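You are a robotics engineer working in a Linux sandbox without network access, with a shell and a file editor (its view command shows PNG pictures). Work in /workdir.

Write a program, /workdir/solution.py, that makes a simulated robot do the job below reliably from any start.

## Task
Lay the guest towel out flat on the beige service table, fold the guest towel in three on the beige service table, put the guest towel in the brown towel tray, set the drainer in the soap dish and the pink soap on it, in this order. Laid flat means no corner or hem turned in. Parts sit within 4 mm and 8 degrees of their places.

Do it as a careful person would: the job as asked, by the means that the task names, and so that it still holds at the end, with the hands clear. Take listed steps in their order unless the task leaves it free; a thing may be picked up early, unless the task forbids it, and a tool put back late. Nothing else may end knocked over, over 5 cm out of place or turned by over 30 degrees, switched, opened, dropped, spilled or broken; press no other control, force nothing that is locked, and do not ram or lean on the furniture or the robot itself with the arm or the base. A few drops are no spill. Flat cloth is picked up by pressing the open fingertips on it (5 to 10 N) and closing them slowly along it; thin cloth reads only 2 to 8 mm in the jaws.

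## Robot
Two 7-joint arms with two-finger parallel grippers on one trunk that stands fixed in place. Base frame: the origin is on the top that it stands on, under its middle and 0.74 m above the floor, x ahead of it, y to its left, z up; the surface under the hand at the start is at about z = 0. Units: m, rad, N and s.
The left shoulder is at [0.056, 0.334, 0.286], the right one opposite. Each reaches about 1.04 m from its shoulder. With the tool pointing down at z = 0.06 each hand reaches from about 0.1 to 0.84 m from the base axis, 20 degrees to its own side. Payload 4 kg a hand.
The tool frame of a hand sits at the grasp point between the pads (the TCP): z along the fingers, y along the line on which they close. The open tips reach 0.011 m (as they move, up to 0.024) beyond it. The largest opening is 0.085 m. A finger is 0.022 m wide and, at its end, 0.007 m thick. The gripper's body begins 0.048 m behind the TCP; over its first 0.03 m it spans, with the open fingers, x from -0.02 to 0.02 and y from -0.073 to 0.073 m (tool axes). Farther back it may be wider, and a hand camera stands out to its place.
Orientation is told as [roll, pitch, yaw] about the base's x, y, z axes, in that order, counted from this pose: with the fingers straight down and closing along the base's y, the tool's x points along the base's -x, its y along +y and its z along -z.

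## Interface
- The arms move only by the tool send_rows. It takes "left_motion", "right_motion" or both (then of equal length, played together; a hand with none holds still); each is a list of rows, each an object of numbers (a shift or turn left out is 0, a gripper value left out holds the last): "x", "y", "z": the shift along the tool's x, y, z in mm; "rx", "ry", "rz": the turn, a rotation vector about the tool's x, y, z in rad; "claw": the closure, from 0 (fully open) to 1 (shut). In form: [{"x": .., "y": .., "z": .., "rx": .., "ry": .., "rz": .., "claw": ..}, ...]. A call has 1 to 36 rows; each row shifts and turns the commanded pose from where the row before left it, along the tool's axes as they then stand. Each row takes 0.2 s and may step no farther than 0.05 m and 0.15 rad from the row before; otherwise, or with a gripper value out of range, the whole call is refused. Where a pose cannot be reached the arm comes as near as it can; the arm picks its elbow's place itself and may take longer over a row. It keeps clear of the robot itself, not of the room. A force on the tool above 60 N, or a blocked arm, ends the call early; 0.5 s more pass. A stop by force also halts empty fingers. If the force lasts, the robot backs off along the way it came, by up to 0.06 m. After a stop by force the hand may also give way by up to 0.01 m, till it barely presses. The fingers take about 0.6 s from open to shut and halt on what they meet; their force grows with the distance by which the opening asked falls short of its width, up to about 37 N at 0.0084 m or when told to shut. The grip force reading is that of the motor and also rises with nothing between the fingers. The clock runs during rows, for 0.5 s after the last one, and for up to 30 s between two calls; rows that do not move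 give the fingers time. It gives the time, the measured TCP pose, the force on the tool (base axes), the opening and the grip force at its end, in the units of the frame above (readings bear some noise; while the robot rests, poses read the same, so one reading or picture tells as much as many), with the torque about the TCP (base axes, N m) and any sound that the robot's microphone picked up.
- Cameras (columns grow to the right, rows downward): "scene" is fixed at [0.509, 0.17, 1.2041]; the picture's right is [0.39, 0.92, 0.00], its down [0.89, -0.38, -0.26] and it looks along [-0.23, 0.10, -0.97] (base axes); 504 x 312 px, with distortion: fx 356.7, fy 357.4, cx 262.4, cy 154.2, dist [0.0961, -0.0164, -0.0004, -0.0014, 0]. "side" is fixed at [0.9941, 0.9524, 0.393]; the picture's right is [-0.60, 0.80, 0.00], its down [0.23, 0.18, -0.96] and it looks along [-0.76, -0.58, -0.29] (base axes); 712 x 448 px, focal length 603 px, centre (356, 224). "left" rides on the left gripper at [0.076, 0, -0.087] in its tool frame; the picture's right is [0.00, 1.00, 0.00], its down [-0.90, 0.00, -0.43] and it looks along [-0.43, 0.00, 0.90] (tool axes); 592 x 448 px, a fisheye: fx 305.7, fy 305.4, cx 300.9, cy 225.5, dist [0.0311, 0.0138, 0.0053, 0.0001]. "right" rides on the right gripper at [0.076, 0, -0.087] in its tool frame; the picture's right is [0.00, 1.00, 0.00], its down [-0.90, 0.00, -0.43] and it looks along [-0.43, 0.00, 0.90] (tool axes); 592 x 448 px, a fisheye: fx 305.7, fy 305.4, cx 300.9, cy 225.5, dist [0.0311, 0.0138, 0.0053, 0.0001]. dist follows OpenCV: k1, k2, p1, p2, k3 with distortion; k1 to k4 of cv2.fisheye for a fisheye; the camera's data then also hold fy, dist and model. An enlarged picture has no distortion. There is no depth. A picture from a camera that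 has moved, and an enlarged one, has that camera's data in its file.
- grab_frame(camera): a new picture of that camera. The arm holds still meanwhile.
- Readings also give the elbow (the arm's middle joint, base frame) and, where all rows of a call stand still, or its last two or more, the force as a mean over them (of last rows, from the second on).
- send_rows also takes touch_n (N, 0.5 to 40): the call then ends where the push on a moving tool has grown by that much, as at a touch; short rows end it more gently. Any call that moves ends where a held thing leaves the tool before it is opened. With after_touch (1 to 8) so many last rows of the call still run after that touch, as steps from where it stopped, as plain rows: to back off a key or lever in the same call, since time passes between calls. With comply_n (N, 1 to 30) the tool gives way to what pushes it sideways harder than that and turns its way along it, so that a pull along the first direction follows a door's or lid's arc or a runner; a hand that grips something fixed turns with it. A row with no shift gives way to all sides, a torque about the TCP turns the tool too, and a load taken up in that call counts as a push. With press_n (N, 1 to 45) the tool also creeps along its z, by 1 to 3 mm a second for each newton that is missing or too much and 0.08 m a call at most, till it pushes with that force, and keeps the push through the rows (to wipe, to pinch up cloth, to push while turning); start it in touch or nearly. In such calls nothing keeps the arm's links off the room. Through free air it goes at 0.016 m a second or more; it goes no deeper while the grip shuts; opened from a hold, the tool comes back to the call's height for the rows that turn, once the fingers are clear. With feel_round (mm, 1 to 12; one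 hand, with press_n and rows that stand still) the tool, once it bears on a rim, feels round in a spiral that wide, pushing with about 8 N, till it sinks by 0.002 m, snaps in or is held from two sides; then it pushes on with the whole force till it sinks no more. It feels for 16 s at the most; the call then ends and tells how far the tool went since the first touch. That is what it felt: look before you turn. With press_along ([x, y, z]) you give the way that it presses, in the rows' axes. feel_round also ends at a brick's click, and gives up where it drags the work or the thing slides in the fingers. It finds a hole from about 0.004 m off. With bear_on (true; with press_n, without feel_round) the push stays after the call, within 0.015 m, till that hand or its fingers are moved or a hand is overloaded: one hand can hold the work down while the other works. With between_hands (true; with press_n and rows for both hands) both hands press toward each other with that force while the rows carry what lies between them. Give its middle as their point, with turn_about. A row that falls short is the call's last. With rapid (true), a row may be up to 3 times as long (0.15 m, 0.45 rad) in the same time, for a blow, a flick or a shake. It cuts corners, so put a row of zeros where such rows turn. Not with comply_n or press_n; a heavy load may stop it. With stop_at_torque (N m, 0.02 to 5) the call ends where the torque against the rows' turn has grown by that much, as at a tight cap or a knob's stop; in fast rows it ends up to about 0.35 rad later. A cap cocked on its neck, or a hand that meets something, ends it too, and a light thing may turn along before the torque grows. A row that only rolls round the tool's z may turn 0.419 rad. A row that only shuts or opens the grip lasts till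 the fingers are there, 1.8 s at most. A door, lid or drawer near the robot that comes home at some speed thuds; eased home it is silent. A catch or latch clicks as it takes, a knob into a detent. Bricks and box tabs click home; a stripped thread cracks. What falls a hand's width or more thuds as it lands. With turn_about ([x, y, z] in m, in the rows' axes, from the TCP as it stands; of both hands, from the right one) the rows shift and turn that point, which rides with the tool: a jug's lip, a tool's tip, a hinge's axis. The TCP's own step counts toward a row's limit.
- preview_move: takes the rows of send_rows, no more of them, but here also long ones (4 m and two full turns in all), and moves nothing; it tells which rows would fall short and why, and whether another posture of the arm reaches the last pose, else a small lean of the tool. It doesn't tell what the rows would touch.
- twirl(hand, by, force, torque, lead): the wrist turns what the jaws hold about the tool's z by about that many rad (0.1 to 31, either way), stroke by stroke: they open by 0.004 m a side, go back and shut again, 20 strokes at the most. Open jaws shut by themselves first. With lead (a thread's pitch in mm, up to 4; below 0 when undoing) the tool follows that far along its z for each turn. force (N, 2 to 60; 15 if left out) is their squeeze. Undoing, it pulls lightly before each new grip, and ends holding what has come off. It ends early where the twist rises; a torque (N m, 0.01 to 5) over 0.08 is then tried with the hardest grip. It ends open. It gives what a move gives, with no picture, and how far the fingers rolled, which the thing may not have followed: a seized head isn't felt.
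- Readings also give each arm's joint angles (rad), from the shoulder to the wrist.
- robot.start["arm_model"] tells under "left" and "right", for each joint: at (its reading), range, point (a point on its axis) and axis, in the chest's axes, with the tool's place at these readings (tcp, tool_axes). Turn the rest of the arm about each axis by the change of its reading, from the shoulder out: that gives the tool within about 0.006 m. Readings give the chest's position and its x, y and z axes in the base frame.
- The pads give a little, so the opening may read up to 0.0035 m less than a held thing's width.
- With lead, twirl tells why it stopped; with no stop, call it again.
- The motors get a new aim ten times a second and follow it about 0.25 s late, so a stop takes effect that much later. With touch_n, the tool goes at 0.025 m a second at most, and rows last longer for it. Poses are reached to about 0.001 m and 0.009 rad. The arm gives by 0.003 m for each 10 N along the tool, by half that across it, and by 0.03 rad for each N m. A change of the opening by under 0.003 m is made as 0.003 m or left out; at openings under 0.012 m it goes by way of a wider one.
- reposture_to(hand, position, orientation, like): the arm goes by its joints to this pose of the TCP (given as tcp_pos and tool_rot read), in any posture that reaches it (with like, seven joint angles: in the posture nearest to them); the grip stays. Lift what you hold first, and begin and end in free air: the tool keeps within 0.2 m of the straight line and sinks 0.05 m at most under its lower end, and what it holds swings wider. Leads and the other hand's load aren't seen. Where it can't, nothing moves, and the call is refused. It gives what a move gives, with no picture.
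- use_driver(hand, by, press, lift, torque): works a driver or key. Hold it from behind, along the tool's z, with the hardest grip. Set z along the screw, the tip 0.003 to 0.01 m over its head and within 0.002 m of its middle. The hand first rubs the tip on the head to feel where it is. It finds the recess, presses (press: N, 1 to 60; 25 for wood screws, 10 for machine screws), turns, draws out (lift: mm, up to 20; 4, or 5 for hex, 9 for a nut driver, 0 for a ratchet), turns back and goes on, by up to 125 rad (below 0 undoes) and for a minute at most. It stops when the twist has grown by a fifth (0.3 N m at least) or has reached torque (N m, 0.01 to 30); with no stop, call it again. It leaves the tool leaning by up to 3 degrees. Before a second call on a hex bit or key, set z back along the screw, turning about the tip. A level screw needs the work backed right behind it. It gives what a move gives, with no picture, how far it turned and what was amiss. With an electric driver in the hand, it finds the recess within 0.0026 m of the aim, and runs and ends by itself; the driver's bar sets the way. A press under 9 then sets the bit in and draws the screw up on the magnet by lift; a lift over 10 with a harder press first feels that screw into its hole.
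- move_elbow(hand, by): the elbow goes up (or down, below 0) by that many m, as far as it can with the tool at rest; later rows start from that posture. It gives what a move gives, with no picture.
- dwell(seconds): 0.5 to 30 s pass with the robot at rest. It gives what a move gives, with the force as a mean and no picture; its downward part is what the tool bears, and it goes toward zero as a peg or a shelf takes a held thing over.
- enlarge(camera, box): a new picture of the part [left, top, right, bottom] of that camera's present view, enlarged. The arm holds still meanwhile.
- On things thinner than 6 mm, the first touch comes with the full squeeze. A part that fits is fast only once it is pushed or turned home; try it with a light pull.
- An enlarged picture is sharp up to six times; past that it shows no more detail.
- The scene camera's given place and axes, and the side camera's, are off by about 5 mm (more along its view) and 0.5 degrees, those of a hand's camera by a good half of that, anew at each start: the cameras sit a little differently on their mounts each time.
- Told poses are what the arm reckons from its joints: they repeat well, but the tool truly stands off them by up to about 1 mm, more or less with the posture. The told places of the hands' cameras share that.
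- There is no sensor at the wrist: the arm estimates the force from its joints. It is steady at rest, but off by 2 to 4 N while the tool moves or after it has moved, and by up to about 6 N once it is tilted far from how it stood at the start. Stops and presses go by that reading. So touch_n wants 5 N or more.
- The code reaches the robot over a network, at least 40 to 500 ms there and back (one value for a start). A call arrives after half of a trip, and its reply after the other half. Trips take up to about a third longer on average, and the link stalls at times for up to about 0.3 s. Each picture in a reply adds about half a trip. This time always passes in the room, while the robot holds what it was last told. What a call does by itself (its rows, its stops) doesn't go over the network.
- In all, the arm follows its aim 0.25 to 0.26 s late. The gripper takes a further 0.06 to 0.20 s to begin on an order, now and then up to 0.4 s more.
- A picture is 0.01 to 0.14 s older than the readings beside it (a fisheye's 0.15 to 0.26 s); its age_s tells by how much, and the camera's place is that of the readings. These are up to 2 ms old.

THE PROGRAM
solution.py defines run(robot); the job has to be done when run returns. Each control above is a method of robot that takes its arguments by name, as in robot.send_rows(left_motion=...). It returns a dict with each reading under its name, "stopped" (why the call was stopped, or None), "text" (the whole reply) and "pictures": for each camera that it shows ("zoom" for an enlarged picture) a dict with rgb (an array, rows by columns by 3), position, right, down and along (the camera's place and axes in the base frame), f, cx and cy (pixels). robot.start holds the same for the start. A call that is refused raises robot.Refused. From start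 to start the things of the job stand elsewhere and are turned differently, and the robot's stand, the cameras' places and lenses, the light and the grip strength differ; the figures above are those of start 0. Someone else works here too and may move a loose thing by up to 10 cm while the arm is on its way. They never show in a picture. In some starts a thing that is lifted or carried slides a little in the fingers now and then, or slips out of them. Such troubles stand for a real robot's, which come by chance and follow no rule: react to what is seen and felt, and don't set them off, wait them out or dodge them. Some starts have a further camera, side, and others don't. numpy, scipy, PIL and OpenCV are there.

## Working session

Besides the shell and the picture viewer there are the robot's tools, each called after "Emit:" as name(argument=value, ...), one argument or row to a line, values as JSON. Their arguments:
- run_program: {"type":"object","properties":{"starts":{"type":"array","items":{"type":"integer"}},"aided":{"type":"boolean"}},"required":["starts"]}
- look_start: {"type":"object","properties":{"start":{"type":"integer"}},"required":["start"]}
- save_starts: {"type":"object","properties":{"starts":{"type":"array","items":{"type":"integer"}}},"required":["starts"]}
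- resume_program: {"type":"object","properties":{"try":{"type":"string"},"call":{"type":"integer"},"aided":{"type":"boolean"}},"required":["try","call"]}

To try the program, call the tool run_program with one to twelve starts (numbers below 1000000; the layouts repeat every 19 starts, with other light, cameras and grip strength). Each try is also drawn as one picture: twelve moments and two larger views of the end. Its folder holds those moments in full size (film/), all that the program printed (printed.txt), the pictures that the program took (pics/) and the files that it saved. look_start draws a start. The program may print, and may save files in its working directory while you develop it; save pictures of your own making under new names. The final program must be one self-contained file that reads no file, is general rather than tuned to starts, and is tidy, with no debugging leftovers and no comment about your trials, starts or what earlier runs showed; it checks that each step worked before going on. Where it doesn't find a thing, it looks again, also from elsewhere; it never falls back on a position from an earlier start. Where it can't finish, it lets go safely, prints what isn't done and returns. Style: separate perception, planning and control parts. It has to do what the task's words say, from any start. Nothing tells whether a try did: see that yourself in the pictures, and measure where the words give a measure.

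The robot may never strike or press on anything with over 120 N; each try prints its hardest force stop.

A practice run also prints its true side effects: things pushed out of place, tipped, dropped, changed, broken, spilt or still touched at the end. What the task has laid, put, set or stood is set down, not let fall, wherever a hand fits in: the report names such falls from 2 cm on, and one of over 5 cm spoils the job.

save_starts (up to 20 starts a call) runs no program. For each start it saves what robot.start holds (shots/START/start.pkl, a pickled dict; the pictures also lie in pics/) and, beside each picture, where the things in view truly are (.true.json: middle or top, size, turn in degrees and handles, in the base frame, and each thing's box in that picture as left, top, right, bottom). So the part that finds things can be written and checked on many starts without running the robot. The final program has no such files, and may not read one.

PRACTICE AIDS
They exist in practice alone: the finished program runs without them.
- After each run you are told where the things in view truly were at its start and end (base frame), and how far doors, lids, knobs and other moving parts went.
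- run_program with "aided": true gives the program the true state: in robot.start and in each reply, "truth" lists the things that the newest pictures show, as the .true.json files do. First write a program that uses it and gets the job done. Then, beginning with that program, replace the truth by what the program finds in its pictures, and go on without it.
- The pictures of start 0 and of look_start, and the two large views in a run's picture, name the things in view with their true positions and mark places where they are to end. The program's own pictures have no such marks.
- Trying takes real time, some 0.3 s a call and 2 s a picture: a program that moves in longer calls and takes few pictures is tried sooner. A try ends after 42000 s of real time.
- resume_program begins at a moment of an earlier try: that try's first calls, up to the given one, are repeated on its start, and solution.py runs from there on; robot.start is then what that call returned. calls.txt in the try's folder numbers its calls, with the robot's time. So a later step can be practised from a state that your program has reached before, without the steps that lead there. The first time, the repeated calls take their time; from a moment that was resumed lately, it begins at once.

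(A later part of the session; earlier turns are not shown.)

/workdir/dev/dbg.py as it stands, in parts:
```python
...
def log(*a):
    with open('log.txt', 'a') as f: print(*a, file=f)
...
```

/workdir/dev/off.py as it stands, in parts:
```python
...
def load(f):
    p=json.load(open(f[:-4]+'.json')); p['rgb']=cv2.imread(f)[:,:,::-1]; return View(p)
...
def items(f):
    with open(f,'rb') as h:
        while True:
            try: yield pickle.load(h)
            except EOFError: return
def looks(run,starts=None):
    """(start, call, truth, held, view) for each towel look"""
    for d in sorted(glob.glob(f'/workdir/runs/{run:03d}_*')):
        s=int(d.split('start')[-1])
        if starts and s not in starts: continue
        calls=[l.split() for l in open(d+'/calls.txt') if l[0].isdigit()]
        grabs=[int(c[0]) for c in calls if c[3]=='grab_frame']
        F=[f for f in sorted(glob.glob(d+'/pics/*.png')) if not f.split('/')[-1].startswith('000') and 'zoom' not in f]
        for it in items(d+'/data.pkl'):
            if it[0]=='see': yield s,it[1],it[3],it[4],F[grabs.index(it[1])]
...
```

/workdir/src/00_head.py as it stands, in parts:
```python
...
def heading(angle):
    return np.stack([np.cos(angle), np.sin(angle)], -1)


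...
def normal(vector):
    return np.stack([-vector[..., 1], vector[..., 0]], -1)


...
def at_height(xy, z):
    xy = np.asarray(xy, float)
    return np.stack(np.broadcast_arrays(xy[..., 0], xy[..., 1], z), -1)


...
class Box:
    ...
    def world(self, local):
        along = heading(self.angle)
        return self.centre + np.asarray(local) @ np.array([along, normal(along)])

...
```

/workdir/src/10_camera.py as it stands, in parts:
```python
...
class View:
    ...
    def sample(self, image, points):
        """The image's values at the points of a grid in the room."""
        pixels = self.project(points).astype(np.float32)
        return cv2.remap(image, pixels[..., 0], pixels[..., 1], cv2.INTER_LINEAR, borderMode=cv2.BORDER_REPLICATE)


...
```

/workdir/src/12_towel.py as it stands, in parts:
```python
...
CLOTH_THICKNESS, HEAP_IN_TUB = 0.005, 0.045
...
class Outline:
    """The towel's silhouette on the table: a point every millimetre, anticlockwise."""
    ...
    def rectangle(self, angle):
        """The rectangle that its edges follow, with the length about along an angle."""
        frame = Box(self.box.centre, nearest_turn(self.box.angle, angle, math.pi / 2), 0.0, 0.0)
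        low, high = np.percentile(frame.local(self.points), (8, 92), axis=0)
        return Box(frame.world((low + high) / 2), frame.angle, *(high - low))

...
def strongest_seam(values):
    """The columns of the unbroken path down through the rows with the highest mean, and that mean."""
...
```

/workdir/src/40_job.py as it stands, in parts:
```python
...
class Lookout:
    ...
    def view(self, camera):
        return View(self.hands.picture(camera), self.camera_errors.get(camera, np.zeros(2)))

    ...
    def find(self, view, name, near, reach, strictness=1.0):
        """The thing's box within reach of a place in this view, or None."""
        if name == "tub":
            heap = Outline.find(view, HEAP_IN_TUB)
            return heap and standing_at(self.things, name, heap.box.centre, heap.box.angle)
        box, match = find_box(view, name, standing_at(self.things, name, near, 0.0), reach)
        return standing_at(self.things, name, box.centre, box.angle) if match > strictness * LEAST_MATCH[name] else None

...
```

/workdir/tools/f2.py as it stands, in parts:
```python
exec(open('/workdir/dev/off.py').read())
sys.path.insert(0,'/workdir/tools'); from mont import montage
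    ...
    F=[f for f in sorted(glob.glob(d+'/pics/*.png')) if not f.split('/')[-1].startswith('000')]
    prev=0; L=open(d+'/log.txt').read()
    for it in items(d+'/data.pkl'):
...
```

```bash
cd /workdir && cat > dev/t21.py <<'EOF'
exec(open('/workdir/dev/off.py').read())
import re
def seams(self, inward):
    box = self.rectangle(inward)
    along = np.arange(0.03 - box.length / 2, box.length / 2 - 0.02, 0.001)
    across = np.arange(0.012 - box.width / 2, box.width / 2 - 0.012, 0.004)
    grid = at_height(box.world(np.stack(np.meshgrid(along, across), -1)), 2 * CLOTH_THICKNESS)
    logs = np.log(cv2.GaussianBlur(self.view.rgb[..., 1:].mean(-1), (0, 0), 0.7) + 6)
    lines = ndimage.gaussian_filter(self.view.sample(logs, grid), (1, 2), order=(0, 2))
    V=np.clip(lines / (np.median(np.abs(lines), 1, keepdims=True) + 1e-9), -3, 6)
    path, strength = strongest_seam(V); out=[(round(along[min(path)]+box.length/2,3),round(strength,1))]
    if min(path)>25: path, strength = strongest_seam(V[:,:min(path)-10]); out.append((round(along[min(path)]+box.length/2,3),round(strength,1)))
    return np.array(out).tolist()
for run in eval(sys.argv[1]):
 for d in sorted(glob.glob(f'/workdir/runs/{run:03d}_*')):
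    calls=[l.split() for l in open(d+'/calls.txt') if l[0].isdigit()]; grabs=[int(c[0]) for c in calls if c[3]=='grab_frame']
    F=[f for f in sorted(glob.glob(d+'/pics/*.png')) if not f.split('/')[-1].startswith('000')]
    prev=0; L=open(d+'/log.txt').read()
    for it in items(d+'/data.pkl'):
        if it[0]!='see': continue
        if it[6]==prev+1:
            v=load(F[grabs.index(it[1])]); o=Outline.find(v); b=o.rectangle(it[7])
            seg=L[:L.index('\n[%d] '%it[1])]; take=seg[seg.rindex('take corner'):]; A=[np.array([float(x) for x in a.split(',')]) for a in re.findall(r'array\(\[(.*?)\]\)',take.split('\n')[0])]
            way=heading(it[7]); lifted=re.findall(r'lifted (.*)',take)[0]
            print(run,d.split('start')[-1],it[1],'f',it[6],'L %.3f'%b.length,seams(o,it[7]),'tilt',np.array([-A[k][4:6]@way for k in (1,3)]).round(2),'side',np.array([A[k][4:6]@normal(way) for k in (1,3)]).round(2),lifted)
        prev=it[6]
EOF
python3 dev/t21.py [18] | sort -k5,5 -s
```

```text
18 38 292 f 1 L 0.309 [[0.134, 5.800000190734863], [0.03, 0.20000000298023224]] tilt [0.34 0.34] side [-0.31 -0.41] [(0.0039, 32.3), (0.0044, 31.8)]
18 39 137 f 1 L 0.301 [[0.14, 5.800000190734863], [0.03, 1.2000000476837158]] tilt [0.48 0.5 ] side [-0.52 -0.02] [(0.0049, 14.5), (0.0053, 15.8)]
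18 40 76 f 1 L 0.299 [[0.142, 5.800000190734863], [0.03, 0.8999999761581421]] tilt [0.35 0.35] side [0.11 0.01] [(0.0041, 43.1), (0.0041, 42.6)]
18 40 294 f 1 L 0.308 [[0.133, 5.599999904632568], [0.03, 0.6000000238418579]] tilt [0.37 0.37] side [0.27 0.27] [(0.0041, 42.8), (0.0041, 43.0)]
18 41 128 f 1 L 0.296 [[0.139, 5.900000095367432], [0.03, 1.5]] tilt [0.51 0.5 ] side [-0.39  0.01] [(0.0044, 26.0), (0.0044, 26.3)]
18 41 244 f 1 L 0.313 [[0.132, 5.800000190734863], [0.105, 0.20000000298023224]] tilt [0.51 0.51] side [0.28 0.28] [(0.0044, 26.4), (0.0044, 25.6)]
18 42 282 f 1 L 0.295 [[0.133, 5.900000095367432], [0.03, 1.7999999523162842]] tilt [0.19 0.19] side [0.5 0.3] [(0.0047, 16.9), (0.004, 26.2)]
18 42 372 f 1 L 0.293 [[0.137, 5.900000095367432], [0.03, 2.200000047683716]] tilt [0.5 0.5] side [0.21 0.01] [(0.0044, 26.2), (0.0044, 25.9)]
18 43 80 f 1 L 0.293 [[0.136, 5.599999904632568], [0.03, 0.699999988079071]] tilt [0.5  0.49] side [0.01 0.61] [(0.0043, 45.0), (0.004, 44.2)]
18 43 206 f 1 L 0.299 [[0.141, 5.800000190734863], [0.03, 1.2999999523162842]] tilt [0.5 0.5] side [-0.01  0.09] [(0.004, 44.2), (0.0043, 44.9)]
18 43 399 f 1 L 0.304 [[0.134, 5.800000190734863], [0.03, 1.399999976158142]] tilt [0.5 0.5] side [-0.01 -0.01] [(0.0043, 45.0), (0.0043, 45.1)]
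18 44 112 f 1 L 0.298 [[0.138, 5.900000095367432], [0.03, 2.4000000953674316]] tilt [0.49 0.5 ] side [0.22 0.02] [(0.0047, 22.9), (0.0047, 22.5)]
18 45 116 f 1 L 0.302 [[0.14, 5.800000190734863], [0.03, 0.5]] tilt [0.35 0.35] side [0.02 0.02] [(0.0048, 24.6), (0.0043, 25.0)]
18 45 224 f 1 L 0.300 [[0.144, 5.900000095367432], [0.03, 1.600000023841858]] tilt [0.35 0.35] side [0.11 0.01] [(0.0043, 24.5), (0.0043, 24.6)]
18 46 222 f 1 L 0.297 [[0.132, 5.400000095367432], [0.03, 0.8999999761581421]] tilt [0.2 0.2] side [0.01 0.01] [(0.0045, 30.1), (0.0045, 30.1)]
18 47 116 f 1 L 0.312 [[0.137, 4.800000190734863], [0.119, 0.6000000238418579]] tilt [0.35 0.35] side [0. 0.] [(0.0045, 38.7), (0.0029, 38.4)]
18 47 302 f 1 L 0.308 [[0.136, 5.599999904632568], [0.03, 1.2000000476837158]] tilt [0.35 0.35] side [-0.01 -0.01] [(0.0038, 38.4), (0.0038, 39.1)]
18 48 132 f 1 L 0.297 [[0.139, 5.800000190734863], [0.03, 1.5]] tilt [0.37 0.37] side [0.28 0.28] [(0.0043, 26.6), (0.0043, 26.6)]
18 49 124 f 1 L 0.295 [[0.133, 5.699999809265137], [0.03, 1.0]] tilt [0.35 0.35] side [ 0.09 -0.01] [(0.0044, 29.5), (0.0044, 18.3)]
18 38 307 f 2 L 0.158 [[0.053, 2.4000000953674316]] tilt [0.49 0.49] side [0.31 0.31] [(0.0039, 31.2), (0.0044, 31.1)]
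18 39 154 f 2 L 0.161 [[0.131, 4.900000095367432], [0.066, 1.0]] tilt [0.5 0.5] side [-0.01 -0.01] [(0.0046, 22.2), (0.0049, 13.8)]
18 40 91 f 2 L 0.156 [[0.134, 2.799999952316284], [0.066, 0.6000000238418579]] tilt [0.5 0.5] side [0.02 0.02] [(0.0043, 43.2), (0.0041, 43.1)]
18 40 309 f 2 L 0.157 [[0.041, 2.0999999046325684]] tilt [0.5 0.5] side [-0.01 -0.01] [(0.0041, 42.6), (0.0041, 42.9)]
18 41 143 f 2 L 0.169 [[0.125, 5.199999809265137], [0.031, 1.7999999523162842]] tilt [0.5 0.5] side [-0. -0.] [(0.0044, 25.4), (0.0036, 20.6)]
18 41 259 f 2 L 0.163 [[0.139, 3.4000000953674316], [0.03, 2.0]] tilt [0.49 0.49] side [-0.31 -0.31] [(0.0044, 25.5), (0.0044, 26.1)]
18 42 389 f 2 L 0.157 [[0.132, 5.900000095367432], [0.03, 1.100000023841858]] tilt [0.5 0.5] side [0.01 0.01] [(0.0044, 26.1), (0.0044, 25.9)]
18 43 95 f 2 L 0.169 [[0.127, 5.0], [0.03, 1.7999999523162842]] tilt [0.5 0.5] side [-0. -0.] [(0.004, 44.9), (0.004, 44.7)]
18 43 219 f 2 L 0.158 [[0.134, 4.5], [0.045, 1.7000000476837158]] tilt [0.5 0.5] side [-0.01 -0.01] [(0.004, 44.3), (0.0043, 44.6)]
18 43 414 f 2 L 0.150 [[0.03, 1.600000023841858]] tilt [0.5 0.5] side [-0.01 -0.01] [(0.004, 44.8), (0.0059, 11.7)]
18 44 129 f 2 L 0.159 [[0.133, 5.400000095367432], [0.054, 1.2999999523162842]] tilt [0.5 0.5] side [0.01 0.01] [(0.0047, 22.9), (0.0043, 23.3)]
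18 45 131 f 2 L 0.168 [[0.121, 5.800000190734863], [0.03, 1.600000023841858]] tilt [0.5 0.5] side [-0. -0.] [(0.0043, 24.4), (0.0029, 24.9)]
18 45 257 f 2 L 0.153 [[0.119, 4.900000095367432], [0.085, 4.699999809265137]] tilt [0.35 0.35] side [0. 0.] [(0.0079, 15.8), (0.0072, 10.9)]
18 46 255 f 2 L 0.154 [[0.03, 2.299999952316284]] tilt [0.5 0.5] side [-0.3 -0.3] [(0.0038, 29.6), (0.0045, 18.8)]
18 47 131 f 2 L 0.159 [[0.043, 2.0999999046325684]] tilt [0.5 0.5] side [0. 0.] [(0.0038, 39.0), (0.0045, 38.8)]
18 47 317 f 2 L 0.157 [[0.127, 2.200000047683716], [0.03, 2.0]] tilt [0.5 0.5] side [-0.01 -0.01] [(0.0038, 39.4), (0.0038, 38.7)]
18 48 147 f 2 L 0.161 [[0.137, 5.199999809265137], [0.043, 0.6000000238418579]] tilt [0.5 0.5] side [-0.3 -0.3] [(0.0043, 26.8), (0.0043, 26.9)]
18 49 159 f 2 L 0.163 [[0.132, 5.699999809265137], [0.065, 1.100000023841858]] tilt [0.5 0.5] side [-0.01 -0.01] [(0.0044, 29.6), (0.0044, 29.7)]
```

```bash
cd /workdir && ls src dev tools && wc -l src/* && cat build.sh && cat src/40_job*
```

```text
dev:
base.py
base2.py
dbg.py
dbg_old.py
e1.py
e2.py
e3.py
e4.py
e5.py
e6.py
e7.py
e8.py
kin.py
off.py
r1.py
r2.py
r3.py
r4.py
r5.py
r6.py
t1.py
t10.py
t11.py
t12.py
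t13.py
t14.py
t15.py
t16.py
t17.py
t18.py
t19.py
t2.py
t20.py
t21.py
t3.py
t4.py
t5.py
t6.py
t7.py
t8.py
t9.py

src:
00_head.py
10_camera.py
11_things.py
12_towel.py
20_kinematics.py
22_table.py
24_planner.py
30_control.py
40_job.py

tools:
ends.py
f2.py
folds.py
mont.py
pics.py
seq.py
top.py
tops.py
  157 src/00_head.py
   73 src/10_camera.py
  111 src/11_things.py
  167 src/12_towel.py
  190 src/20_kinematics.py
  196 src/22_table.py
  320 src/24_planner.py
  146 src/30_control.py
  411 src/40_job.py
 1771 total
#!/bin/bash
cd /workdir; cat src/*.py "$@" > solution.py; python3 -m py_compile solution.py && wc -l solution.py


# ======================================================================================
# The job: looking about
# ======================================================================================

class Lookout:
    """Takes the cameras to where they see well, and keeps the places of the things up to date."""

    def __init__(self, hands, planner):
        self.hands, self.planner, self.things = hands, planner, planner.things
        self.camera_errors = {}

    def view(self, camera):
        return View(self.hands.picture(camera), self.camera_errors.get(camera, np.zeros(2)))

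    def _look(self, plan):
        if plan is None:
            raise Setback("found no place to look from")
        self.hands.move(plan["approach"])
        return self.view(*plan["camera"])

    def look_over(self, box, margin):
        return self._look(self.planner.look(ring(box.corners(margin), 0.04)))

    def find(self, view, name, near, reach, strictness=1.0):
        """The thing's box within reach of a place in this view, or None."""
        if name == "tub":
            heap = Outline.find(view, HEAP_IN_TUB)
            return heap and standing_at(self.things, name, heap.box.centre, heap.box.angle)
        box, match = find_box(view, name, standing_at(self.things, name, near, 0.0), reach)
        return standing_at(self.things, name, box.centre, box.angle) if match > strictness * LEAST_MATCH[name] else None

    def _guesses(self, name):
        """Where a large thing may be: where it was, where the scene camera shows it, or anywhere in reach."""
        if name in self.things:
            yield self.things[name]
        for x, y in itertools.product((0.45, 0.15), (0.55, 0.2, -0.2, -0.55)):
            shown = self.find(self.view("scene"), name, np.array([0.35, 0.0]), 0.65, strictness=0.7)
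            if shown is not None:
                yield shown
            yield Box(np.array([x, y]), 0.0, 0.3, 0.3)

    def locate(self, name):
        """Find a large thing with a hand's camera."""
        for box in self._guesses(name):
            for _ in range(3):
                view = self.look_over(box, 0.04)
                box = self.find(view, name, box.centre, 0.25)
                if box is None:
                    break
                if view.shows(at_height(ring(box.corners(0.01)), box.top)).mean() > 0.9:
                    self.things[name] = box
                    return box
        raise Setback(f"the {name} is not in sight")

    def see_towel(self, region):
        """The towel's whole outline, from a look at the region or at wherever it shows."""
        for attempt in range(4):
            outline = Outline.find(self.look_over(region, 0.03 + 0.03 * attempt))
            if outline is not None and outline.whole:
                return outline
            outline = outline or Outline.find(self.view("scene"))
            region = outline.box if outline else region
        raise Setback("the towel is not in sight")

    def _calibrate(self, hand, name):
        """Learn how the hand's camera sits from two opposite looks at a small thing."""
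        box, views, boxes = self.things[name], [], []
        for turn in (math.pi / 2, -math.pi / 2):
            views.append(self._look(self.planner.close_look(hand, box, easy_yaw(hand, box.centre) + turn)))
            boxes.append(self.find(views[-1], name, box.centre, 0.03))
        if all(boxes) and norm(boxes[0].centre - boxes[1].centre) < 0.02:
            self.camera_errors[hand] = camera_error(views, boxes)

    def inspect(self, hand, name):
        """Measure a small thing from close above; where it is gone, look for it from farther off."""
        box = self.things.get(name)
        for attempt in range(6):
            if box is None:
                tray = self.things["soap tray"]
                box = self.find(self.look_over(tray, 0.04 + 0.025 * attempt), name, tray.centre, 0.12 + 0.04 * attempt)
                continue
            guess = self.things[name] = box
            yaw = nearest_turn(box.angle, easy_yaw(hand, box.centre))
            box = self.find(self._look(self.planner.close_look(hand, box, yaw)), name, box.centre, 0.12)
            if box is not None and hand not in self.camera_errors:
                self.things[name] = box
                self._calibrate(hand, name)
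            elif box is not None and norm(box.centre - guess.centre) < 0.015 and abs(box.top - guess.top) < 0.003:
                self.things[name] = box
                return box
        raise Setback(f"the {name} is not in sight")


# ======================================================================================
# The job: the towel
# ======================================================================================

class TowelWork:
    """Each step looks at the towel and does the next thing that it needs."""

    def __init__(self, hands, planner, lookout):
        self.hands, self.lookout, self.things = hands, lookout, planner.things
        self.planner = ClothPlanner(planner)
        self.region = None
        self.last_held, self.areas = np.zeros((0, 2)), []
        self.folds, self.inward, self.flap_in_sight = 0, 0.0, False
        self.leeway = 1.0

    def step(self):
        """True once the towel lies folded in the tray."""
        towel = self.lookout.see_towel(self.region or self.lookout.locate("tub"))
        self.region = self.region and towel.box
        if self.folds and not self._is_neat(towel):
            print("The fold is untidy; laying the towel out again.")
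            self.folds, self.areas, self.last_held = 0, [], np.zeros((0, 2))
            self.leeway += 0.2
        if self.folds == 2:
            if self.things["towel tray"].distance(towel.points).max() < 0.004 * (self.leeway - 1):
                return True
            self._stow(towel)
        elif self.folds == 1:
            if not self._fold(towel, self.inward + math.pi):
                self._bring_within_reach(towel)
        else:
            homeward = nearest_turn(towel.box.angle, bearing(-towel.centre))
            if not (self._lies_flat(towel) and (self._fold(towel, homeward) or self._fold(towel, homeward + math.pi))):
                self._spread(towel)
        return False

    def _lies_flat(self, towel):
        if not towel.is_flat():
            return False
        on_table = min(self.things[name].distance(towel.points).min() for name in STANDING) > -0.006 * self.leeway
        self.leeway += 0.2 * (not on_table)
        return on_table

    def _is_neat(self, towel):
        """Whether the folded towel is a rectangle of the right size whose hem has not curled back."""
        box = towel.rectangle(self.inward)
        flaws = [(box.length - TOWEL_LENGTH * (3 - self.folds) / 3) / 0.024, (box.width - TOWEL_WIDTH - 0.012) / 0.024,
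                 np.abs(box.distance(towel.points)).max() / 0.022]
        if np.abs(flaws).max() > self.leeway:
            return False
        flap = towel.flap_length(self.inward) if self.flap_in_sight else None
        whole_flap = TOWEL_LENGTH - box.length if self.folds == 1 else box.length
        return flap is None or whole_flap - flap < 0.038 * self.leeway

    def _take_hold(self, towel, grips, plan):
        """Look closely at each grip, pinch and lift. Returns the plan to go on with."""
        hands, holders = self.hands, list(plan["touch"])
        hands.move(plan["approach"])
        shifts = {hand: towel.shift_to(Outline.find(self.lookout.view(hand)), grip.spot) for hand, grip in zip(holders, grips)}
        if any(shift is None for shift in shifts.values()):
            raise Setback("the towel is not where it was seen")
        plan = shifted_plan(plan, shifts)
        hands.move(plan["descend"])
        if any(hands.lower(hand, altered(plan["touch"][hand][0], z=-0.002)) > 0.037 for hand in holders):
            raise Setback("a finger landed on something hard")
        hands.pinch(holders)
        hands.tighten(holders)
        hands.move(plan["lift"])
        if not all(map(hands.holds, holders)):
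            raise Setback("a pinch came up empty")
        self.region = towel.box
        return plan

    def _set_down(self, plan):
        """Carry the towel to its place and let go. Tells whether every grip held till then."""
        self.hands.move(plan["carry"])
        holders = [hand for hand in plan["carry"] if self.hands.holds(hand)]
        self.last_held = np.array([self.hands.place(hand)[XY] for hand in holders]).reshape(-1, 2)
        self.hands.move({hand: poses[0] for hand, poses in plan["release"].items()})
        self.hands.move({hand: poses[1:] for hand, poses in plan["release"].items()})
        return len(holders) == len(plan["carry"])

    def _drag_out(self, hold, plan):
        """Lay the hanging towel down, and note where it should then be."""
        last_rows = np.mean([poses[-2:, XY] for poses in plan["carry"].values()], 0)
        way = unit(last_rows[1] - last_rows[0])
        self.region = Box(last_rows[1] + way * (GATHERED - hold.hang) / 2, bearing(way),
                          hold.hang + GATHERED, 2 * hold.footprint[0, 1])
        self._set_down(plan)

    def _holds_for(self, towel):
        """Ways to lift a towel that is not flat yet, the most promising first."""
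        yield from bunch_holds(towel, self.things["tub"].centre, self.things["tub"].angle)
        if len(self.areas) >= 4 and max(self.areas[-3:]) < 1.05 * max(self.areas[:-3]):
            self.areas = []
        else:
            yield from pair_holds(towel, self.last_held)[:14]
        yield from tip_holds(towel, self.last_held)
        yield from bunch_holds(towel, towel.centre, towel.box.angle)

    def _pull_taut(self, hold, plan):
        """Part the hands till the towel is taut; the distance tells how it hangs."""
        hands = self.hands
        if all(map(hands.holds, HANDS)):
            hands.feel(plan["pull"], force=7.0)
        holders = [hand for hand in HANDS if hands.holds(hand)]
        if not holders:
            raise Slip("the towel slipped out of the fingers")
        taut = norm(hands.place("left") - hands.place("right")) - 0.006
        if len(holders) == 2:
            choices = [Hold((), span, hang_for(span), neat=True) for span in (taut, min(taut, hold.span), min(taut, SPANS[0]))]
        else:
            choices = [replace(ONE_HANDED, hang=hang) for hang in (ONE_HANDED.hang, 0.35, 0.25)]
        for hold in choices:
            plan = self.planner.lay_held(holders, hold)
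            if plan is not None:
                if len(holders) == 1:
                    hands.move(plan["approach"])
                hands.move(plan["hoist"])
                return hold, plan
        raise Setback("found no way to lay the towel down")

    def _spread(self, towel):
        self.areas.append(towel.area)
        for hold in self._holds_for(towel):
            plan = self.planner.lay(hold, self.planner.spreading_places(hold))
            if plan is not None:
                self.hands.move(self._take_hold(towel, hold.grips, plan)["hoist"])
                if hold.slack or not all(map(self.hands.holds, plan["hoist"])):
                    hold, plan = self._pull_taut(hold, plan)
                self._drag_out(hold, plan)
                return
        raise Setback("found no way to take hold of the towel")

    def _fold(self, towel, inward):
        """Fold over the end from which an angle points into the towel; False if the hands can't."""
        grips, box = edge_grips(*towel.end_corners(inward)), towel.rectangle(inward)
        reach = box.length if self.folds else 2 * TOWEL_LENGTH / 3
        plan = self.planner.fold(grips, reach - 0.01, self.folds + 1)
        if plan is None:
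            return False
        held = self._set_down(self._take_hold(towel, grips, plan))
        self.folds, self.inward, self.flap_in_sight = (self.folds + 1) * held, box.angle, True
        length = TOWEL_LENGTH * (3 - self.folds) / 3
        self.region = replace(box, centre=box.world(((box.length - length) / 2, 0.0)), length=length + 0.04)
        return True

    def _bring_within_reach(self, towel):
        """Lay the half folded towel down where its other end can be folded."""
        hold = fold_edge_hold(towel, self.inward)
        plan = self.planner.lay(hold, self.planner.folding_places(hold))
        if plan is None:
            self.folds = 0
            raise Setback("found no way to make the second fold")
        self.hands.move(self._take_hold(towel, hold.grips, plan)["hoist"])
        self._drag_out(hold, plan)
        self.inward = self.region.angle + math.pi

    def _stow(self, towel):
        self.lookout.locate("towel tray")
        holds = [parcel_hold(towel, self.inward + turn) for turn in (math.pi / 2, -math.pi / 2)]
        for hold in holds:
            plan = self.planner.lay(hold, self.planner.tray_places(), TRAY_FLOOR)
            if plan is not None:
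                self.hands.move(self._take_hold(towel, hold.grips, plan)["hoist"])
                self._drag_out(hold, plan)
                self.inward, self.flap_in_sight = self.region.angle + math.pi / 2, False
                return
        self.folds = 0
        raise Setback("found no way to carry the towel to the tray")


# ======================================================================================
# The job: the drainer and the soap
# ======================================================================================

class SoapWork:
    """Each step measures the parts and sets the next one in its place."""

    def __init__(self, hands, planner, lookout):
        self.hands, self.planner, self.lookout, self.things = hands, planner, lookout, planner.things
        self.hand = self.drainer_home = None
        self.drainer_is_in = False

    def step(self):
        """True once the drainer is in the dish with the soap square on it."""
        things = self.things
        if self.hand is None:
            tray = self.lookout.locate("soap tray")
            hand = min(HANDS, key=lambda hand: norm(BASES[hand] - tray.centre))
            for name in SMALL:
                self.lookout.inspect(hand, name)
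            self.hand, self.drainer_home = hand, things["drainer"]
        drainer = self.lookout.inspect(self.hand, "drainer")
        self.drainer_is_in &= sits_on(drainer, things["dish"], 0.008, 0.12)
        if self.drainer_is_in:
            if sits_on(self.lookout.inspect(self.hand, "soap"), drainer, 0.0025, 0.07):
                return True
            self._transfer("soap", drainer)
        elif things["dish"].distance(ring(drainer.corners(), 0.01)).min() < 0:
            self._transfer("drainer", self.drainer_home, exactly=False)
        else:
            self._transfer("drainer", self.lookout.inspect(self.hand, "dish"))
            self.drainer_is_in = True
        return False

    def _grip(self, name, plan):
        hands, hand, thing = self.hands, self.hand, self.things[name]
        hands.move(plan["approach"])
        hands.move(plan["over"])
        seen = self.lookout.find(self.lookout.view(hand), name, thing.centre, 0.02)
        if seen is None or not sits_on(seen, thing, 0.009, 0.15):
            raise Setback(f"the {name} is not where it was seen")
        hands.move(plan["descend"])
        hands.feel(plan["touch"])
        if hands.place(hand)[Z] > plan["touch"][hand][0, Z] + 0.004:
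            raise Setback(f"a finger touched something beside the {name}")
        hands.set_gap([hand], 0.0)
        if abs(hands.opening(hand) - plan["grip"][hand][0, GAP]) > 0.008:
            raise Setback(f"the fingers did not get the {name}")

    def _transfer(self, name, place, exactly=True):
        """Set a thing down at a box's place. If it comes to stand too high or too low, take it back."""
        hands, hand = self.hands, self.hand
        goal = standing_at(self.things, name, place.centre, place.angle)
        plan = self.planner.transfer(hand, name, goal)
        if plan is None:
            raise Setback(f"found no way to take the {name}")
        self._grip(name, plan)
        grip, carry, put = (altered(plan[part][hand], gap=0.0) for part in ("grip", "carry", "put"))
        hands.move({hand: carry}, step=0.02)
        height = hands.lower(hand, put[0])
        if exactly and not -0.003 < height < 0.0075:
            hands.move({hand: [carry[1], carry[0], altered(grip[0], rise=CARRY_ROOM)]}, step=0.02)
            raise Setback(f"the {name} did not come to stand in its place")
        hands.set_gap([hand], plan["release"][hand][0, GAP])
        hands.move({hand: plan["release"][hand][1]})
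        self.things[name] = goal


# ======================================================================================
# The job as a whole
# ======================================================================================

class Job:
    def __init__(self, robot):
        self.hands = Hands(robot)
        self.planner = Planner(self.hands, things={})
        self.lookout = Lookout(self.hands, self.planner)
        self.towel = TowelWork(self.hands, self.planner, self.lookout)
        self.soap = SoapWork(self.hands, self.planner, self.lookout)

    def survey(self):
        self.take_rest_posture()
        for name in STANDING:
            self.lookout.locate(name)
        return True

    def take_rest_posture(self):
        for hand in HANDS[::-1]:
            self.hands.reposture(hand, rest_pose(hand), self.planner.rest_joints[hand])

    def let_go(self):
        """Set down what is held, open the hands and bring them to rest, as far as each can be done."""
        hands = self.hands

        def lower():
            holders = [hand for hand in HANDS if hands.holds(hand)]
            high = {h: air_pose(h, hands.aim[h][XY], HOVER, hands.aim[h][YAW], 0.0) for h in holders if hands.aim[h][Z] > HOVER}
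            if high:
                hands.move(high)
            for hand in holders:
                hands.feel({hand: altered(hands.aim[hand], z=0.008)})

        def open_fingers():
            hands.move({h: altered(p, gap=p[GAP] or np.clip(hands.opening(h) + 0.012, CORNER_GAP, OPEN))
                        for h, p in hands.aim.items()})

        def rise():
            hands.move({h: altered(p, z=max(p[Z], HOVER + 0.03)) for h, p in hands.aim.items()})

        def retreat():
            plan = self.planner.retreat()
            if plan is not None:
                hands.move(plan["approach"])

        for part in (lower, open_fingers, rise, retreat, self.take_rest_posture):
            with contextlib.suppress(Setback):
                part()

    def persist(self, step, tries):
        """Repeat a step till it finds its work done."""
        for _ in range(tries):
            try:
                if step():
                    return True
            except Setback as setback:
                print("Trying again:", setback)
                self.let_go()
        return False

    def undone(self, towel_done, soap_done):
        tasks = ["lay the towel out flat", "fold it in three", "put it in the tray", "set the drainer in the dish",
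                 "set the soap on the drainer"]
        return tasks[3 + self.soap.drainer_is_in + soap_done if towel_done else self.towel.folds:]


def run(robot):
    job, towel_done, soap_done = Job(robot), False, False
    try:
        towel_done = job.persist(job.survey, 3) and job.persist(job.towel.step, 45)
        soap_done = towel_done and job.persist(job.soap.step, 20)
    finally:
        job.let_go()
        undone = job.undone(towel_done, soap_done)
        print("Not done: " + "; ".join(undone) if undone else "The job is done.")
```

```bash
cd /workdir && cat src/12_towel* && cat src/22_table*
```

```text
# ======================================================================================
# Perception: the towel
# ======================================================================================

CLOTH_THICKNESS, HEAP_IN_TUB = 0.005, 0.045


def square(size):
    return np.ones((size, size), np.uint8)


def cloth_mask(rgb, zoom):
    """The teal pixels, whatever their brightness, out to where the colour has half faded."""
    red, green, blue = cv2.split(cv2.resize(cv2.GaussianBlur(rgb, (0, 0), 0.7), None, fx=zoom, fy=zoom))
    tint = green - red
    teal = ((blue - green < 0.5 * tint) & (tint > 0.11 * (green + red + 12))).astype(np.uint8)
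    teal = cv2.morphologyEx(teal, cv2.MORPH_OPEN, square(5))
    strong = 2 * tint > cv2.dilate(tint, square(13)) + cv2.erode(tint, square(13))
    return cv2.erode(teal, square(5)) | (cv2.dilate(teal, square(7)) & strong)


@dataclass(frozen=True)
class Tip:
    """A pointed place of an outline, with the directions of the two edges that leave it."""
    index: int
    place: np.ndarray
    ahead: np.ndarray
    behind: np.ndarray
    bluntness: float
    waviness: float

    @property
    def angle(self):
        return math.acos(np.clip(self.ahead @ self.behind, -1, 1))

    @property
    def inward(self):
        return unit(self.ahead + self.behind)

    @property
    def crispness(self):
        """From 0 to 1: how much it looks like a corner that lies flat and alone."""
        flaws = [(self.angle - math.pi / 2) / 0.22, max(self.bluntness - 0.004, 0) / 0.002,
                 max(self.waviness - 0.0008, 0) / 0.0006]
        return math.exp(-np.square(flaws).sum() / 2)


class Outline:
    """The towel's silhouette on the table: a point every millimetre, anticlockwise."""

    def __init__(self, points, seen, view):
        self.points, self.seen, self.view = points, seen, view
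        self.whole = seen.all()
        self.polygon = points.astype(np.float32)
        self.area = cv2.contourArea(self.polygon)
        self.centre = points.mean(0)
        centre, sides, degrees = cv2.minAreaRect(self.polygon)
        self.box = Box(np.array(centre), math.radians(degrees + 90 * (sides[1] > sides[0])), max(sides), min(sides))

    @classmethod
    def find(cls, view, z=CLOTH_THICKNESS):
        """The outline of the largest patch of cloth in a view, or None."""
        zoom = 2
        patches = cv2.findContours(cloth_mask(view.rgb, zoom), cv2.RETR_EXTERNAL, cv2.CHAIN_APPROX_NONE)[0]
        patch = max(patches, key=cv2.contourArea, default=None)
        if patch is None or cv2.contourArea(patch) < 1000:
            return None
        pixels = ndimage.gaussian_filter1d((patch[:, 0] + 0.5) / zoom - 0.5, 2.5, axis=0, mode="wrap")
        points = view.on_plane(pixels, z)
        if cross(points, np.roll(points, -1, 0)).sum() < 0:
            points = points[::-1]
        points = np.vstack([points, points[:1]])
        run = np.r_[0, np.cumsum(norm(np.diff(points, axis=0)))]
        points = np.stack([np.interp(np.arange(0, run[-1], 0.001), run, axis) for axis in points.T], -1)
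        return cls(points, view.shows(at_height(points, z)), view) if len(points) > 200 else None

    def depth(self, xy):
        """How far a point lies inside the outline."""
        return cv2.pointPolygonTest(self.polygon, (float(xy[0]), float(xy[1])), True)

    def stretch(self, first, last):
        """The points from one index on to another."""
        return self.points[(first + np.arange((last - first) % len(self.points) + 1)) % len(self.points)]

    def tips(self):
        back, on = self.points - np.roll(self.points, 22, 0), np.roll(self.points, -22, 0) - self.points
        turn = np.arctan2(cross(back, on), (back * on).sum(-1))
        tips = []
        for i in np.flatnonzero((turn > 0.6) & (turn == ndimage.maximum_filter1d(turn, 41, mode="wrap"))):
            edges = self.stretch(i + 8, i + 42), self.stretch(i - 42, i - 8)[::-1]
            (a, ahead), (b, behind) = lines = [fit_line(edge) for edge in edges]
            place = meeting(a, ahead, b, behind)
            bluntness = norm(self.points - place).min()
            waviness = max(np.abs(cross(way, edge - point)).max() for edge, (point, way) in zip(edges, lines))
            tips.append(Tip(i, place if bluntness < 0.006 else self.points[i], ahead, behind, bluntness, waviness))
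        return tips

    def is_flat(self):
        """Whether it is the whole rectangle, with no corner or hem turned in."""
        tips = self.tips()
        if len(tips) < 4 or self.area < 0.96 * TOWEL_LENGTH * TOWEL_WIDTH:
            return False
        corners = [min(tips, key=lambda tip: norm(tip.place - corner)) for corner in self.box.corners()]
        places = np.array([tip.place for tip in corners])
        sides = norm(places - np.roll(places, -1, 0)) / ([TOWEL_LENGTH, TOWEL_WIDTH] * 2)
        crisp = all(abs(tip.angle - math.pi / 2) < 0.25 and tip.bluntness < 0.0065 for tip in corners)
        return crisp and 0.963 < sides.min() and sides.max() < 1.08

    def rectangle(self, angle):
        """The rectangle that its edges follow, with the length about along an angle."""
        frame = Box(self.box.centre, nearest_turn(self.box.angle, angle, math.pi / 2), 0.0, 0.0)
        low, high = np.percentile(frame.local(self.points), (8, 92), axis=0)
        return Box(frame.world((low + high) / 2), frame.angle, *(high - low))

    def end_corners(self, inward):
        """The two corners, anticlockwise, of the end from which an angle points into the towel."""
        places = np.array([tip.place for tip in self.tips()]).reshape(-1, 2)
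        return [min(places[norm(places - corner) < 0.025], key=lambda place: norm(place - corner), default=corner)
                for corner in self.rectangle(inward).corners()[1:3]]

    def flap_length(self, inward):
        """How far the hem's dark line lies from the fold at least; None where no line shows."""
        box = self.rectangle(inward)
        along = np.arange(0.03 - box.length / 2, box.length / 2 - 0.02, 0.001)
        across = np.arange(0.012 - box.width / 2, box.width / 2 - 0.012, 0.004)
        grid = at_height(box.world(np.stack(np.meshgrid(along, across), -1)), 2 * CLOTH_THICKNESS)
        logs = np.log(cv2.GaussianBlur(self.view.rgb[..., 1:].mean(-1), (0, 0), 0.7) + 6)
        lines = ndimage.gaussian_filter(self.view.sample(logs, grid), (1, 2), order=(0, 2))
        path, strength = strongest_seam(np.clip(lines / (np.median(np.abs(lines), 1, keepdims=True) + 1e-9), -3, 6))
        return along[min(path)] + box.length / 2 if strength > 3 else None

    def shift_to(self, later, near, reach=0.07):
        """The shift that lays the part near a place on a later outline, or None if none does."""
        if later is None or not later.seen.any():
            return None
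        if self.depth(near) > 0.035:
            return np.zeros(2) if later.depth(near) > 0.015 else None
        part = self.points[::4][norm(self.points[::4] - near) < reach]
        shifts = (np.indices((31, 31)).reshape(2, -1).T - 15) * 0.0015
        gaps = cKDTree(later.points[later.seen]).query(part + shifts[:, None], distance_upper_bound=0.02)[0]
        costs = np.minimum(gaps, 0.008).mean(1) + 0.03 * norm(shifts)
        return shifts[costs.argmin()] if costs.min() < 0.005 else None


def strongest_seam(values):
    """The columns of the unbroken path down through the rows with the highest mean, and that mean."""
    totals = [values[0]]
    for row in values[1:]:
        totals.append(row + ndimage.grey_dilation(totals[-1], structure=[-1.0, 0.0, -1.0]))
    path = [totals[-1].argmax()]
    for row in totals[-2::-1]:
        steps = np.abs(np.arange(len(row)) - path[-1])
        path.append(np.where(steps <= 1, row - steps, -np.inf).argmax())
    return path, totals[-1].max() / len(values)


def fit_line(points):
    """A point on the best straight line, and its direction from the first point to the last."""
    middle = points.mean(0)
    direction = np.linalg.svd(points - middle, full_matrices=False)[2][0]
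    return middle, direction * math.copysign(1, direction @ (points[-1] - points[0]))


def meeting(a, a_direction, b, b_direction):
    return a + a_direction * cross(b - a, b_direction) / (cross(a_direction, b_direction) or 1e-9)


# ======================================================================================
# Planning: where the towel can lie, and where to take hold of it
# ======================================================================================

class Table:
    """The free part of the table top, between the robot and the things that stand on it."""
    CELL = 0.005

    def __init__(self, boxes):
        posts = [*BASES.values(), np.zeros(2)]
        corners = np.vstack([box.corners() for box in boxes] + posts)
        self.origin = corners.min(0) - 0.08
        counts = ((corners.max(0) + 0.08 - self.origin) / self.CELL).astype(int)
        self.cells = self.origin + self.CELL * np.moveaxis(np.indices(counts), 0, -1)
        hull = ConvexHull(corners).equations
        self.rooms = np.min([0.025 - (self.cells @ hull[:, :2].T + hull[:, 2]).max(-1)]
                            + [box.distance(self.cells) for box in boxes]
                            + [norm(self.cells - post) - 0.05 for post in posts], 0)

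    def room(self, xy):
        """The distance to the nearest thing or to the end of the known top."""
        index = np.rint((xy - self.origin) / self.CELL).astype(int)
        return self.rooms[np.clip(index[..., 0], 0, self.rooms.shape[0] - 1),
                          np.clip(index[..., 1], 0, self.rooms.shape[1] - 1)]

    def least_room(self, shape, origins, angles):
        """The room round and inside a shape, for each origin and angle."""
        middle = np.mean(shape, 0)
        points = np.vstack([ring(middle + scale * (shape - middle), step) for scale, step in ((1, 0.04), (0.7, 0.06), (0.3, 0.08))])
        return self.room(origins[:, None] + turned(points, np.reshape(angles, (-1, 1)))).min(1)

    def places(self, shape, angles, each, count, wanted):
        """A spread of the roomiest origins and angles for a shape."""
        origins, found = self.cells[::2, ::2][self.rooms[::2, ::2] > 0], []
        for angle in angles:
            rooms = self.least_room(shape, origins, angle)
            for rank in range(each):
                best = rooms.argmax()
                found.append((*origins[best], angle, crowding(rooms[best], wanted) + 0.03 * rank))
                rooms[norm(origins - origins[best]) < 0.035] = -1.0
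        found = np.array(sorted(found, key=lambda place: place[3])[:count])
        return found[:, :2], found[:, 2]


def crowding(room, wanted):
    return np.maximum(1 - room / wanted, 0) ** 2 + np.maximum(-room / 0.02, 0) ** 2


DRAG = 0.04
CORNER_GAP, CORNER_DEPTH, CORNER_INSET = 0.05, 0.02, 0.02
PARCEL_GAP, PARCEL_DEPTH = 0.06, 0.025
GATHERED = CORNER_DEPTH + CORNER_GAP / 2
DIAGONAL = math.hypot(TOWEL_LENGTH, TOWEL_WIDTH)
SPANS = np.array([TOWEL_WIDTH, TOWEL_LENGTH, DIAGONAL]) - 2 * CORNER_INSET


@dataclass(frozen=True)
class Grip:
    """A pinch on the cloth. The fingers close across the direction `along`.

    The cloth lies to the left of that direction (side 1), to its right (-1) or on both sides (0).
    """
    spot: np.ndarray
    along: float
    side: int = 0
    gap: float = CORNER_GAP


@dataclass(frozen=True)
class Hold:
    """A way to hold the towel up: the grips, how far apart they end and how far the cloth hangs."""
    grips: tuple
    span: float
    hang: float
    neat: bool = False
    pile: float = 0.025
    drag: float = DRAG
    drop: float = 0.012

    @property
    def slack(self):
        return self.span > 0 and not self.neat

    @property
    def footprint(self):
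        """The ground that the cloth sweeps, from the middle of the grips, dragged along x."""
        half = max(self.span / 2 + CORNER_INSET, 0.07)
        back = half if self.span < SPANS[1] + 0.03 else 0.14
        reach = -self.hang - self.drag
        return np.array([(GATHERED, half), (reach, back), (reach, -back), (GATHERED, -half)])


ONE_HANDED = Hold((), 0.0, DIAGONAL - 0.05, drop=0.02)


def hang_for(span):
    """How far the towel hangs from two corners that are taut at this distance."""
    return np.interp(span, SPANS + (0.03, -0.02, 0), (TOWEL_LENGTH, TOWEL_WIDTH, TOWEL_WIDTH)) - GATHERED


def corner_grip(corner, along, side):
    return Grip(corner + CORNER_INSET * along + side * CORNER_DEPTH * normal(along), bearing(along), side)


def edge_grips(first, second):
    """Grips near two corners that follow each other anticlockwise, closing across their edge."""
    along = unit(second - first)
    return corner_grip(first, along, 1), corner_grip(second, -along, -1)


def tip_grip(tip, towards):
    """A grip on a tip, across the edge that leads towards a place; a narrow tip is taken whole."""
    if tip.angle < math.radians(68):
        return Grip(tip.place + 0.025 * tip.inward, bearing(tip.inward))
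    along, side = max((tip.ahead, 1), (tip.behind, -1), key=lambda edge: edge[0] @ (towards - tip.place))
    spot = tip.place + CORNER_DEPTH / math.sin(min(tip.angle, 2.0) / 2) * tip.inward
    return Grip(spot, bearing(along), side)


def hem_likeness(outline, first, second):
    """From 0 to 1: how much the outline between two tips looks like one whole hem."""
    line = second.place - first.place
    bow = cross(unit(line), outline.stretch(first.index, second.index) - first.place)
    short = min((side - norm(line) for side in (TOWEL_WIDTH, TOWEL_LENGTH)), key=abs)
    flaws = [short / (0.025 if short > 0 else 0.015), bow.min() / 0.02, bow.max() / 0.025]
    return math.exp(-np.square(flaws).sum() / 2)


def corner_chance(tip, last_held):
    """The chance that a tip is a corner of the towel. What hung lowest ends up far from the hands."""
    chance = np.interp(math.degrees(tip.angle), (70, 100, 125), (0.45, 0.3, 0.05))
    if len(last_held):
        chance *= np.interp(norm(last_held - tip.place).min(), (0.12, 0.25), (1.0, 1.5))
    return chance + (0.95 - chance) * tip.crispness


def pair_holds(outline, last_held):
    """Holds by two tips, the most promising first."""
    rated = []
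    for first, second in itertools.permutations(outline.tips(), 2):
        hem = hem_likeness(outline, first, second)
        if hem < 0.1 and (first.index > second.index or hem_likeness(outline, second, first) >= 0.1):
            continue
        if hem > 0.4 and min(first.angle, second.angle) > math.radians(68):
            grips = edge_grips(first.place, second.place)
        else:
            grips = tip_grip(first, second.place), tip_grip(second, first.place)
        apart = norm(grips[0].spot - grips[1].spot)
        if apart < 0.15:
            continue
        promise = corner_chance(first, last_held) * corner_chance(second, last_held) * (1 + 3 * hem)
        if len(last_held) == 2:
            was_diagonal = norm(last_held[0] - last_held[1]) > SPANS[1] + 0.03
            held_again = sum(norm(last_held - grip.spot).min() < 0.05 for grip in grips)
            promise *= (0.25 if was_diagonal else 1.0, 1.0, 0.1)[held_again]
        if apart > SPANS[1] + 0.02:
            promise *= 0.7 if outline.area < 0.6 * TOWEL_LENGTH * TOWEL_WIDTH else 0.02
        span = max(apart, SPANS[min(np.searchsorted(SPANS, apart - 0.015), 2)])
        if hem > 0.7 and min(first.crispness, second.crispness) > 0.4:
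            rated.append((promise, Hold(grips, apart, hang_for(apart), neat=True)))
        else:
            rated.append((promise, Hold(grips, span, hang_for(span))))
        for turns in ((1, 0), (0, 1), (1, 1)):
            crosswise = tuple(replace(grip, along=grip.along + turn * (grip.side or 1) * math.pi / 2, side=0)
                              for grip, turn in zip(grips, turns))
            rated.append((0.6 * promise, Hold(crosswise, span, hang_for(span))))
    return [hold for _, hold in sorted(rated, key=lambda pair: -pair[0])]


def tip_holds(outline, last_held):
    """Holds by one tip, the likeliest corner first."""
    tips = sorted(outline.tips(), key=lambda tip: -corner_chance(tip, last_held))
    return [replace(ONE_HANDED, grips=(tip_grip(tip, outline.centre),)) for tip in tips]


def bunch_holds(outline, middle, angle):
    """Holds by a wide pinch into the heap, along a line and nearer to its ends if that can be."""
    spots = [middle + offset * heading(angle) for offset in (0.05, -0.05, 0.025, -0.025, 0.0)]
    return [Hold((Grip(spot, angle + math.pi / 2, gap=0.07),), 0.0, 0.38, pile=0.05, drop=0.035)
            for spot in spots if outline.depth(spot) > 0.015]


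def fold_edge_hold(outline, inward):
    """A hold on the half folded towel by the ends of its fold."""
    grips = edge_grips(*outline.end_corners(inward))
    return Hold(grips, norm(grips[0].spot - grips[1].spot), outline.rectangle(inward).length - GATHERED, neat=True)


def parcel_hold(outline, inward):
    """A hold on the folded towel by the middle of one end, through all its layers."""
    first, second = outline.end_corners(inward)
    along = unit(second - first)
    grip = Grip((first + second) / 2 + PARCEL_DEPTH * normal(along), bearing(along), 1, PARCEL_GAP)
    return Hold((grip,), 0.0, TOWEL_WIDTH - GATHERED, neat=True, pile=0.035, drag=0.02, drop=0.025)
```

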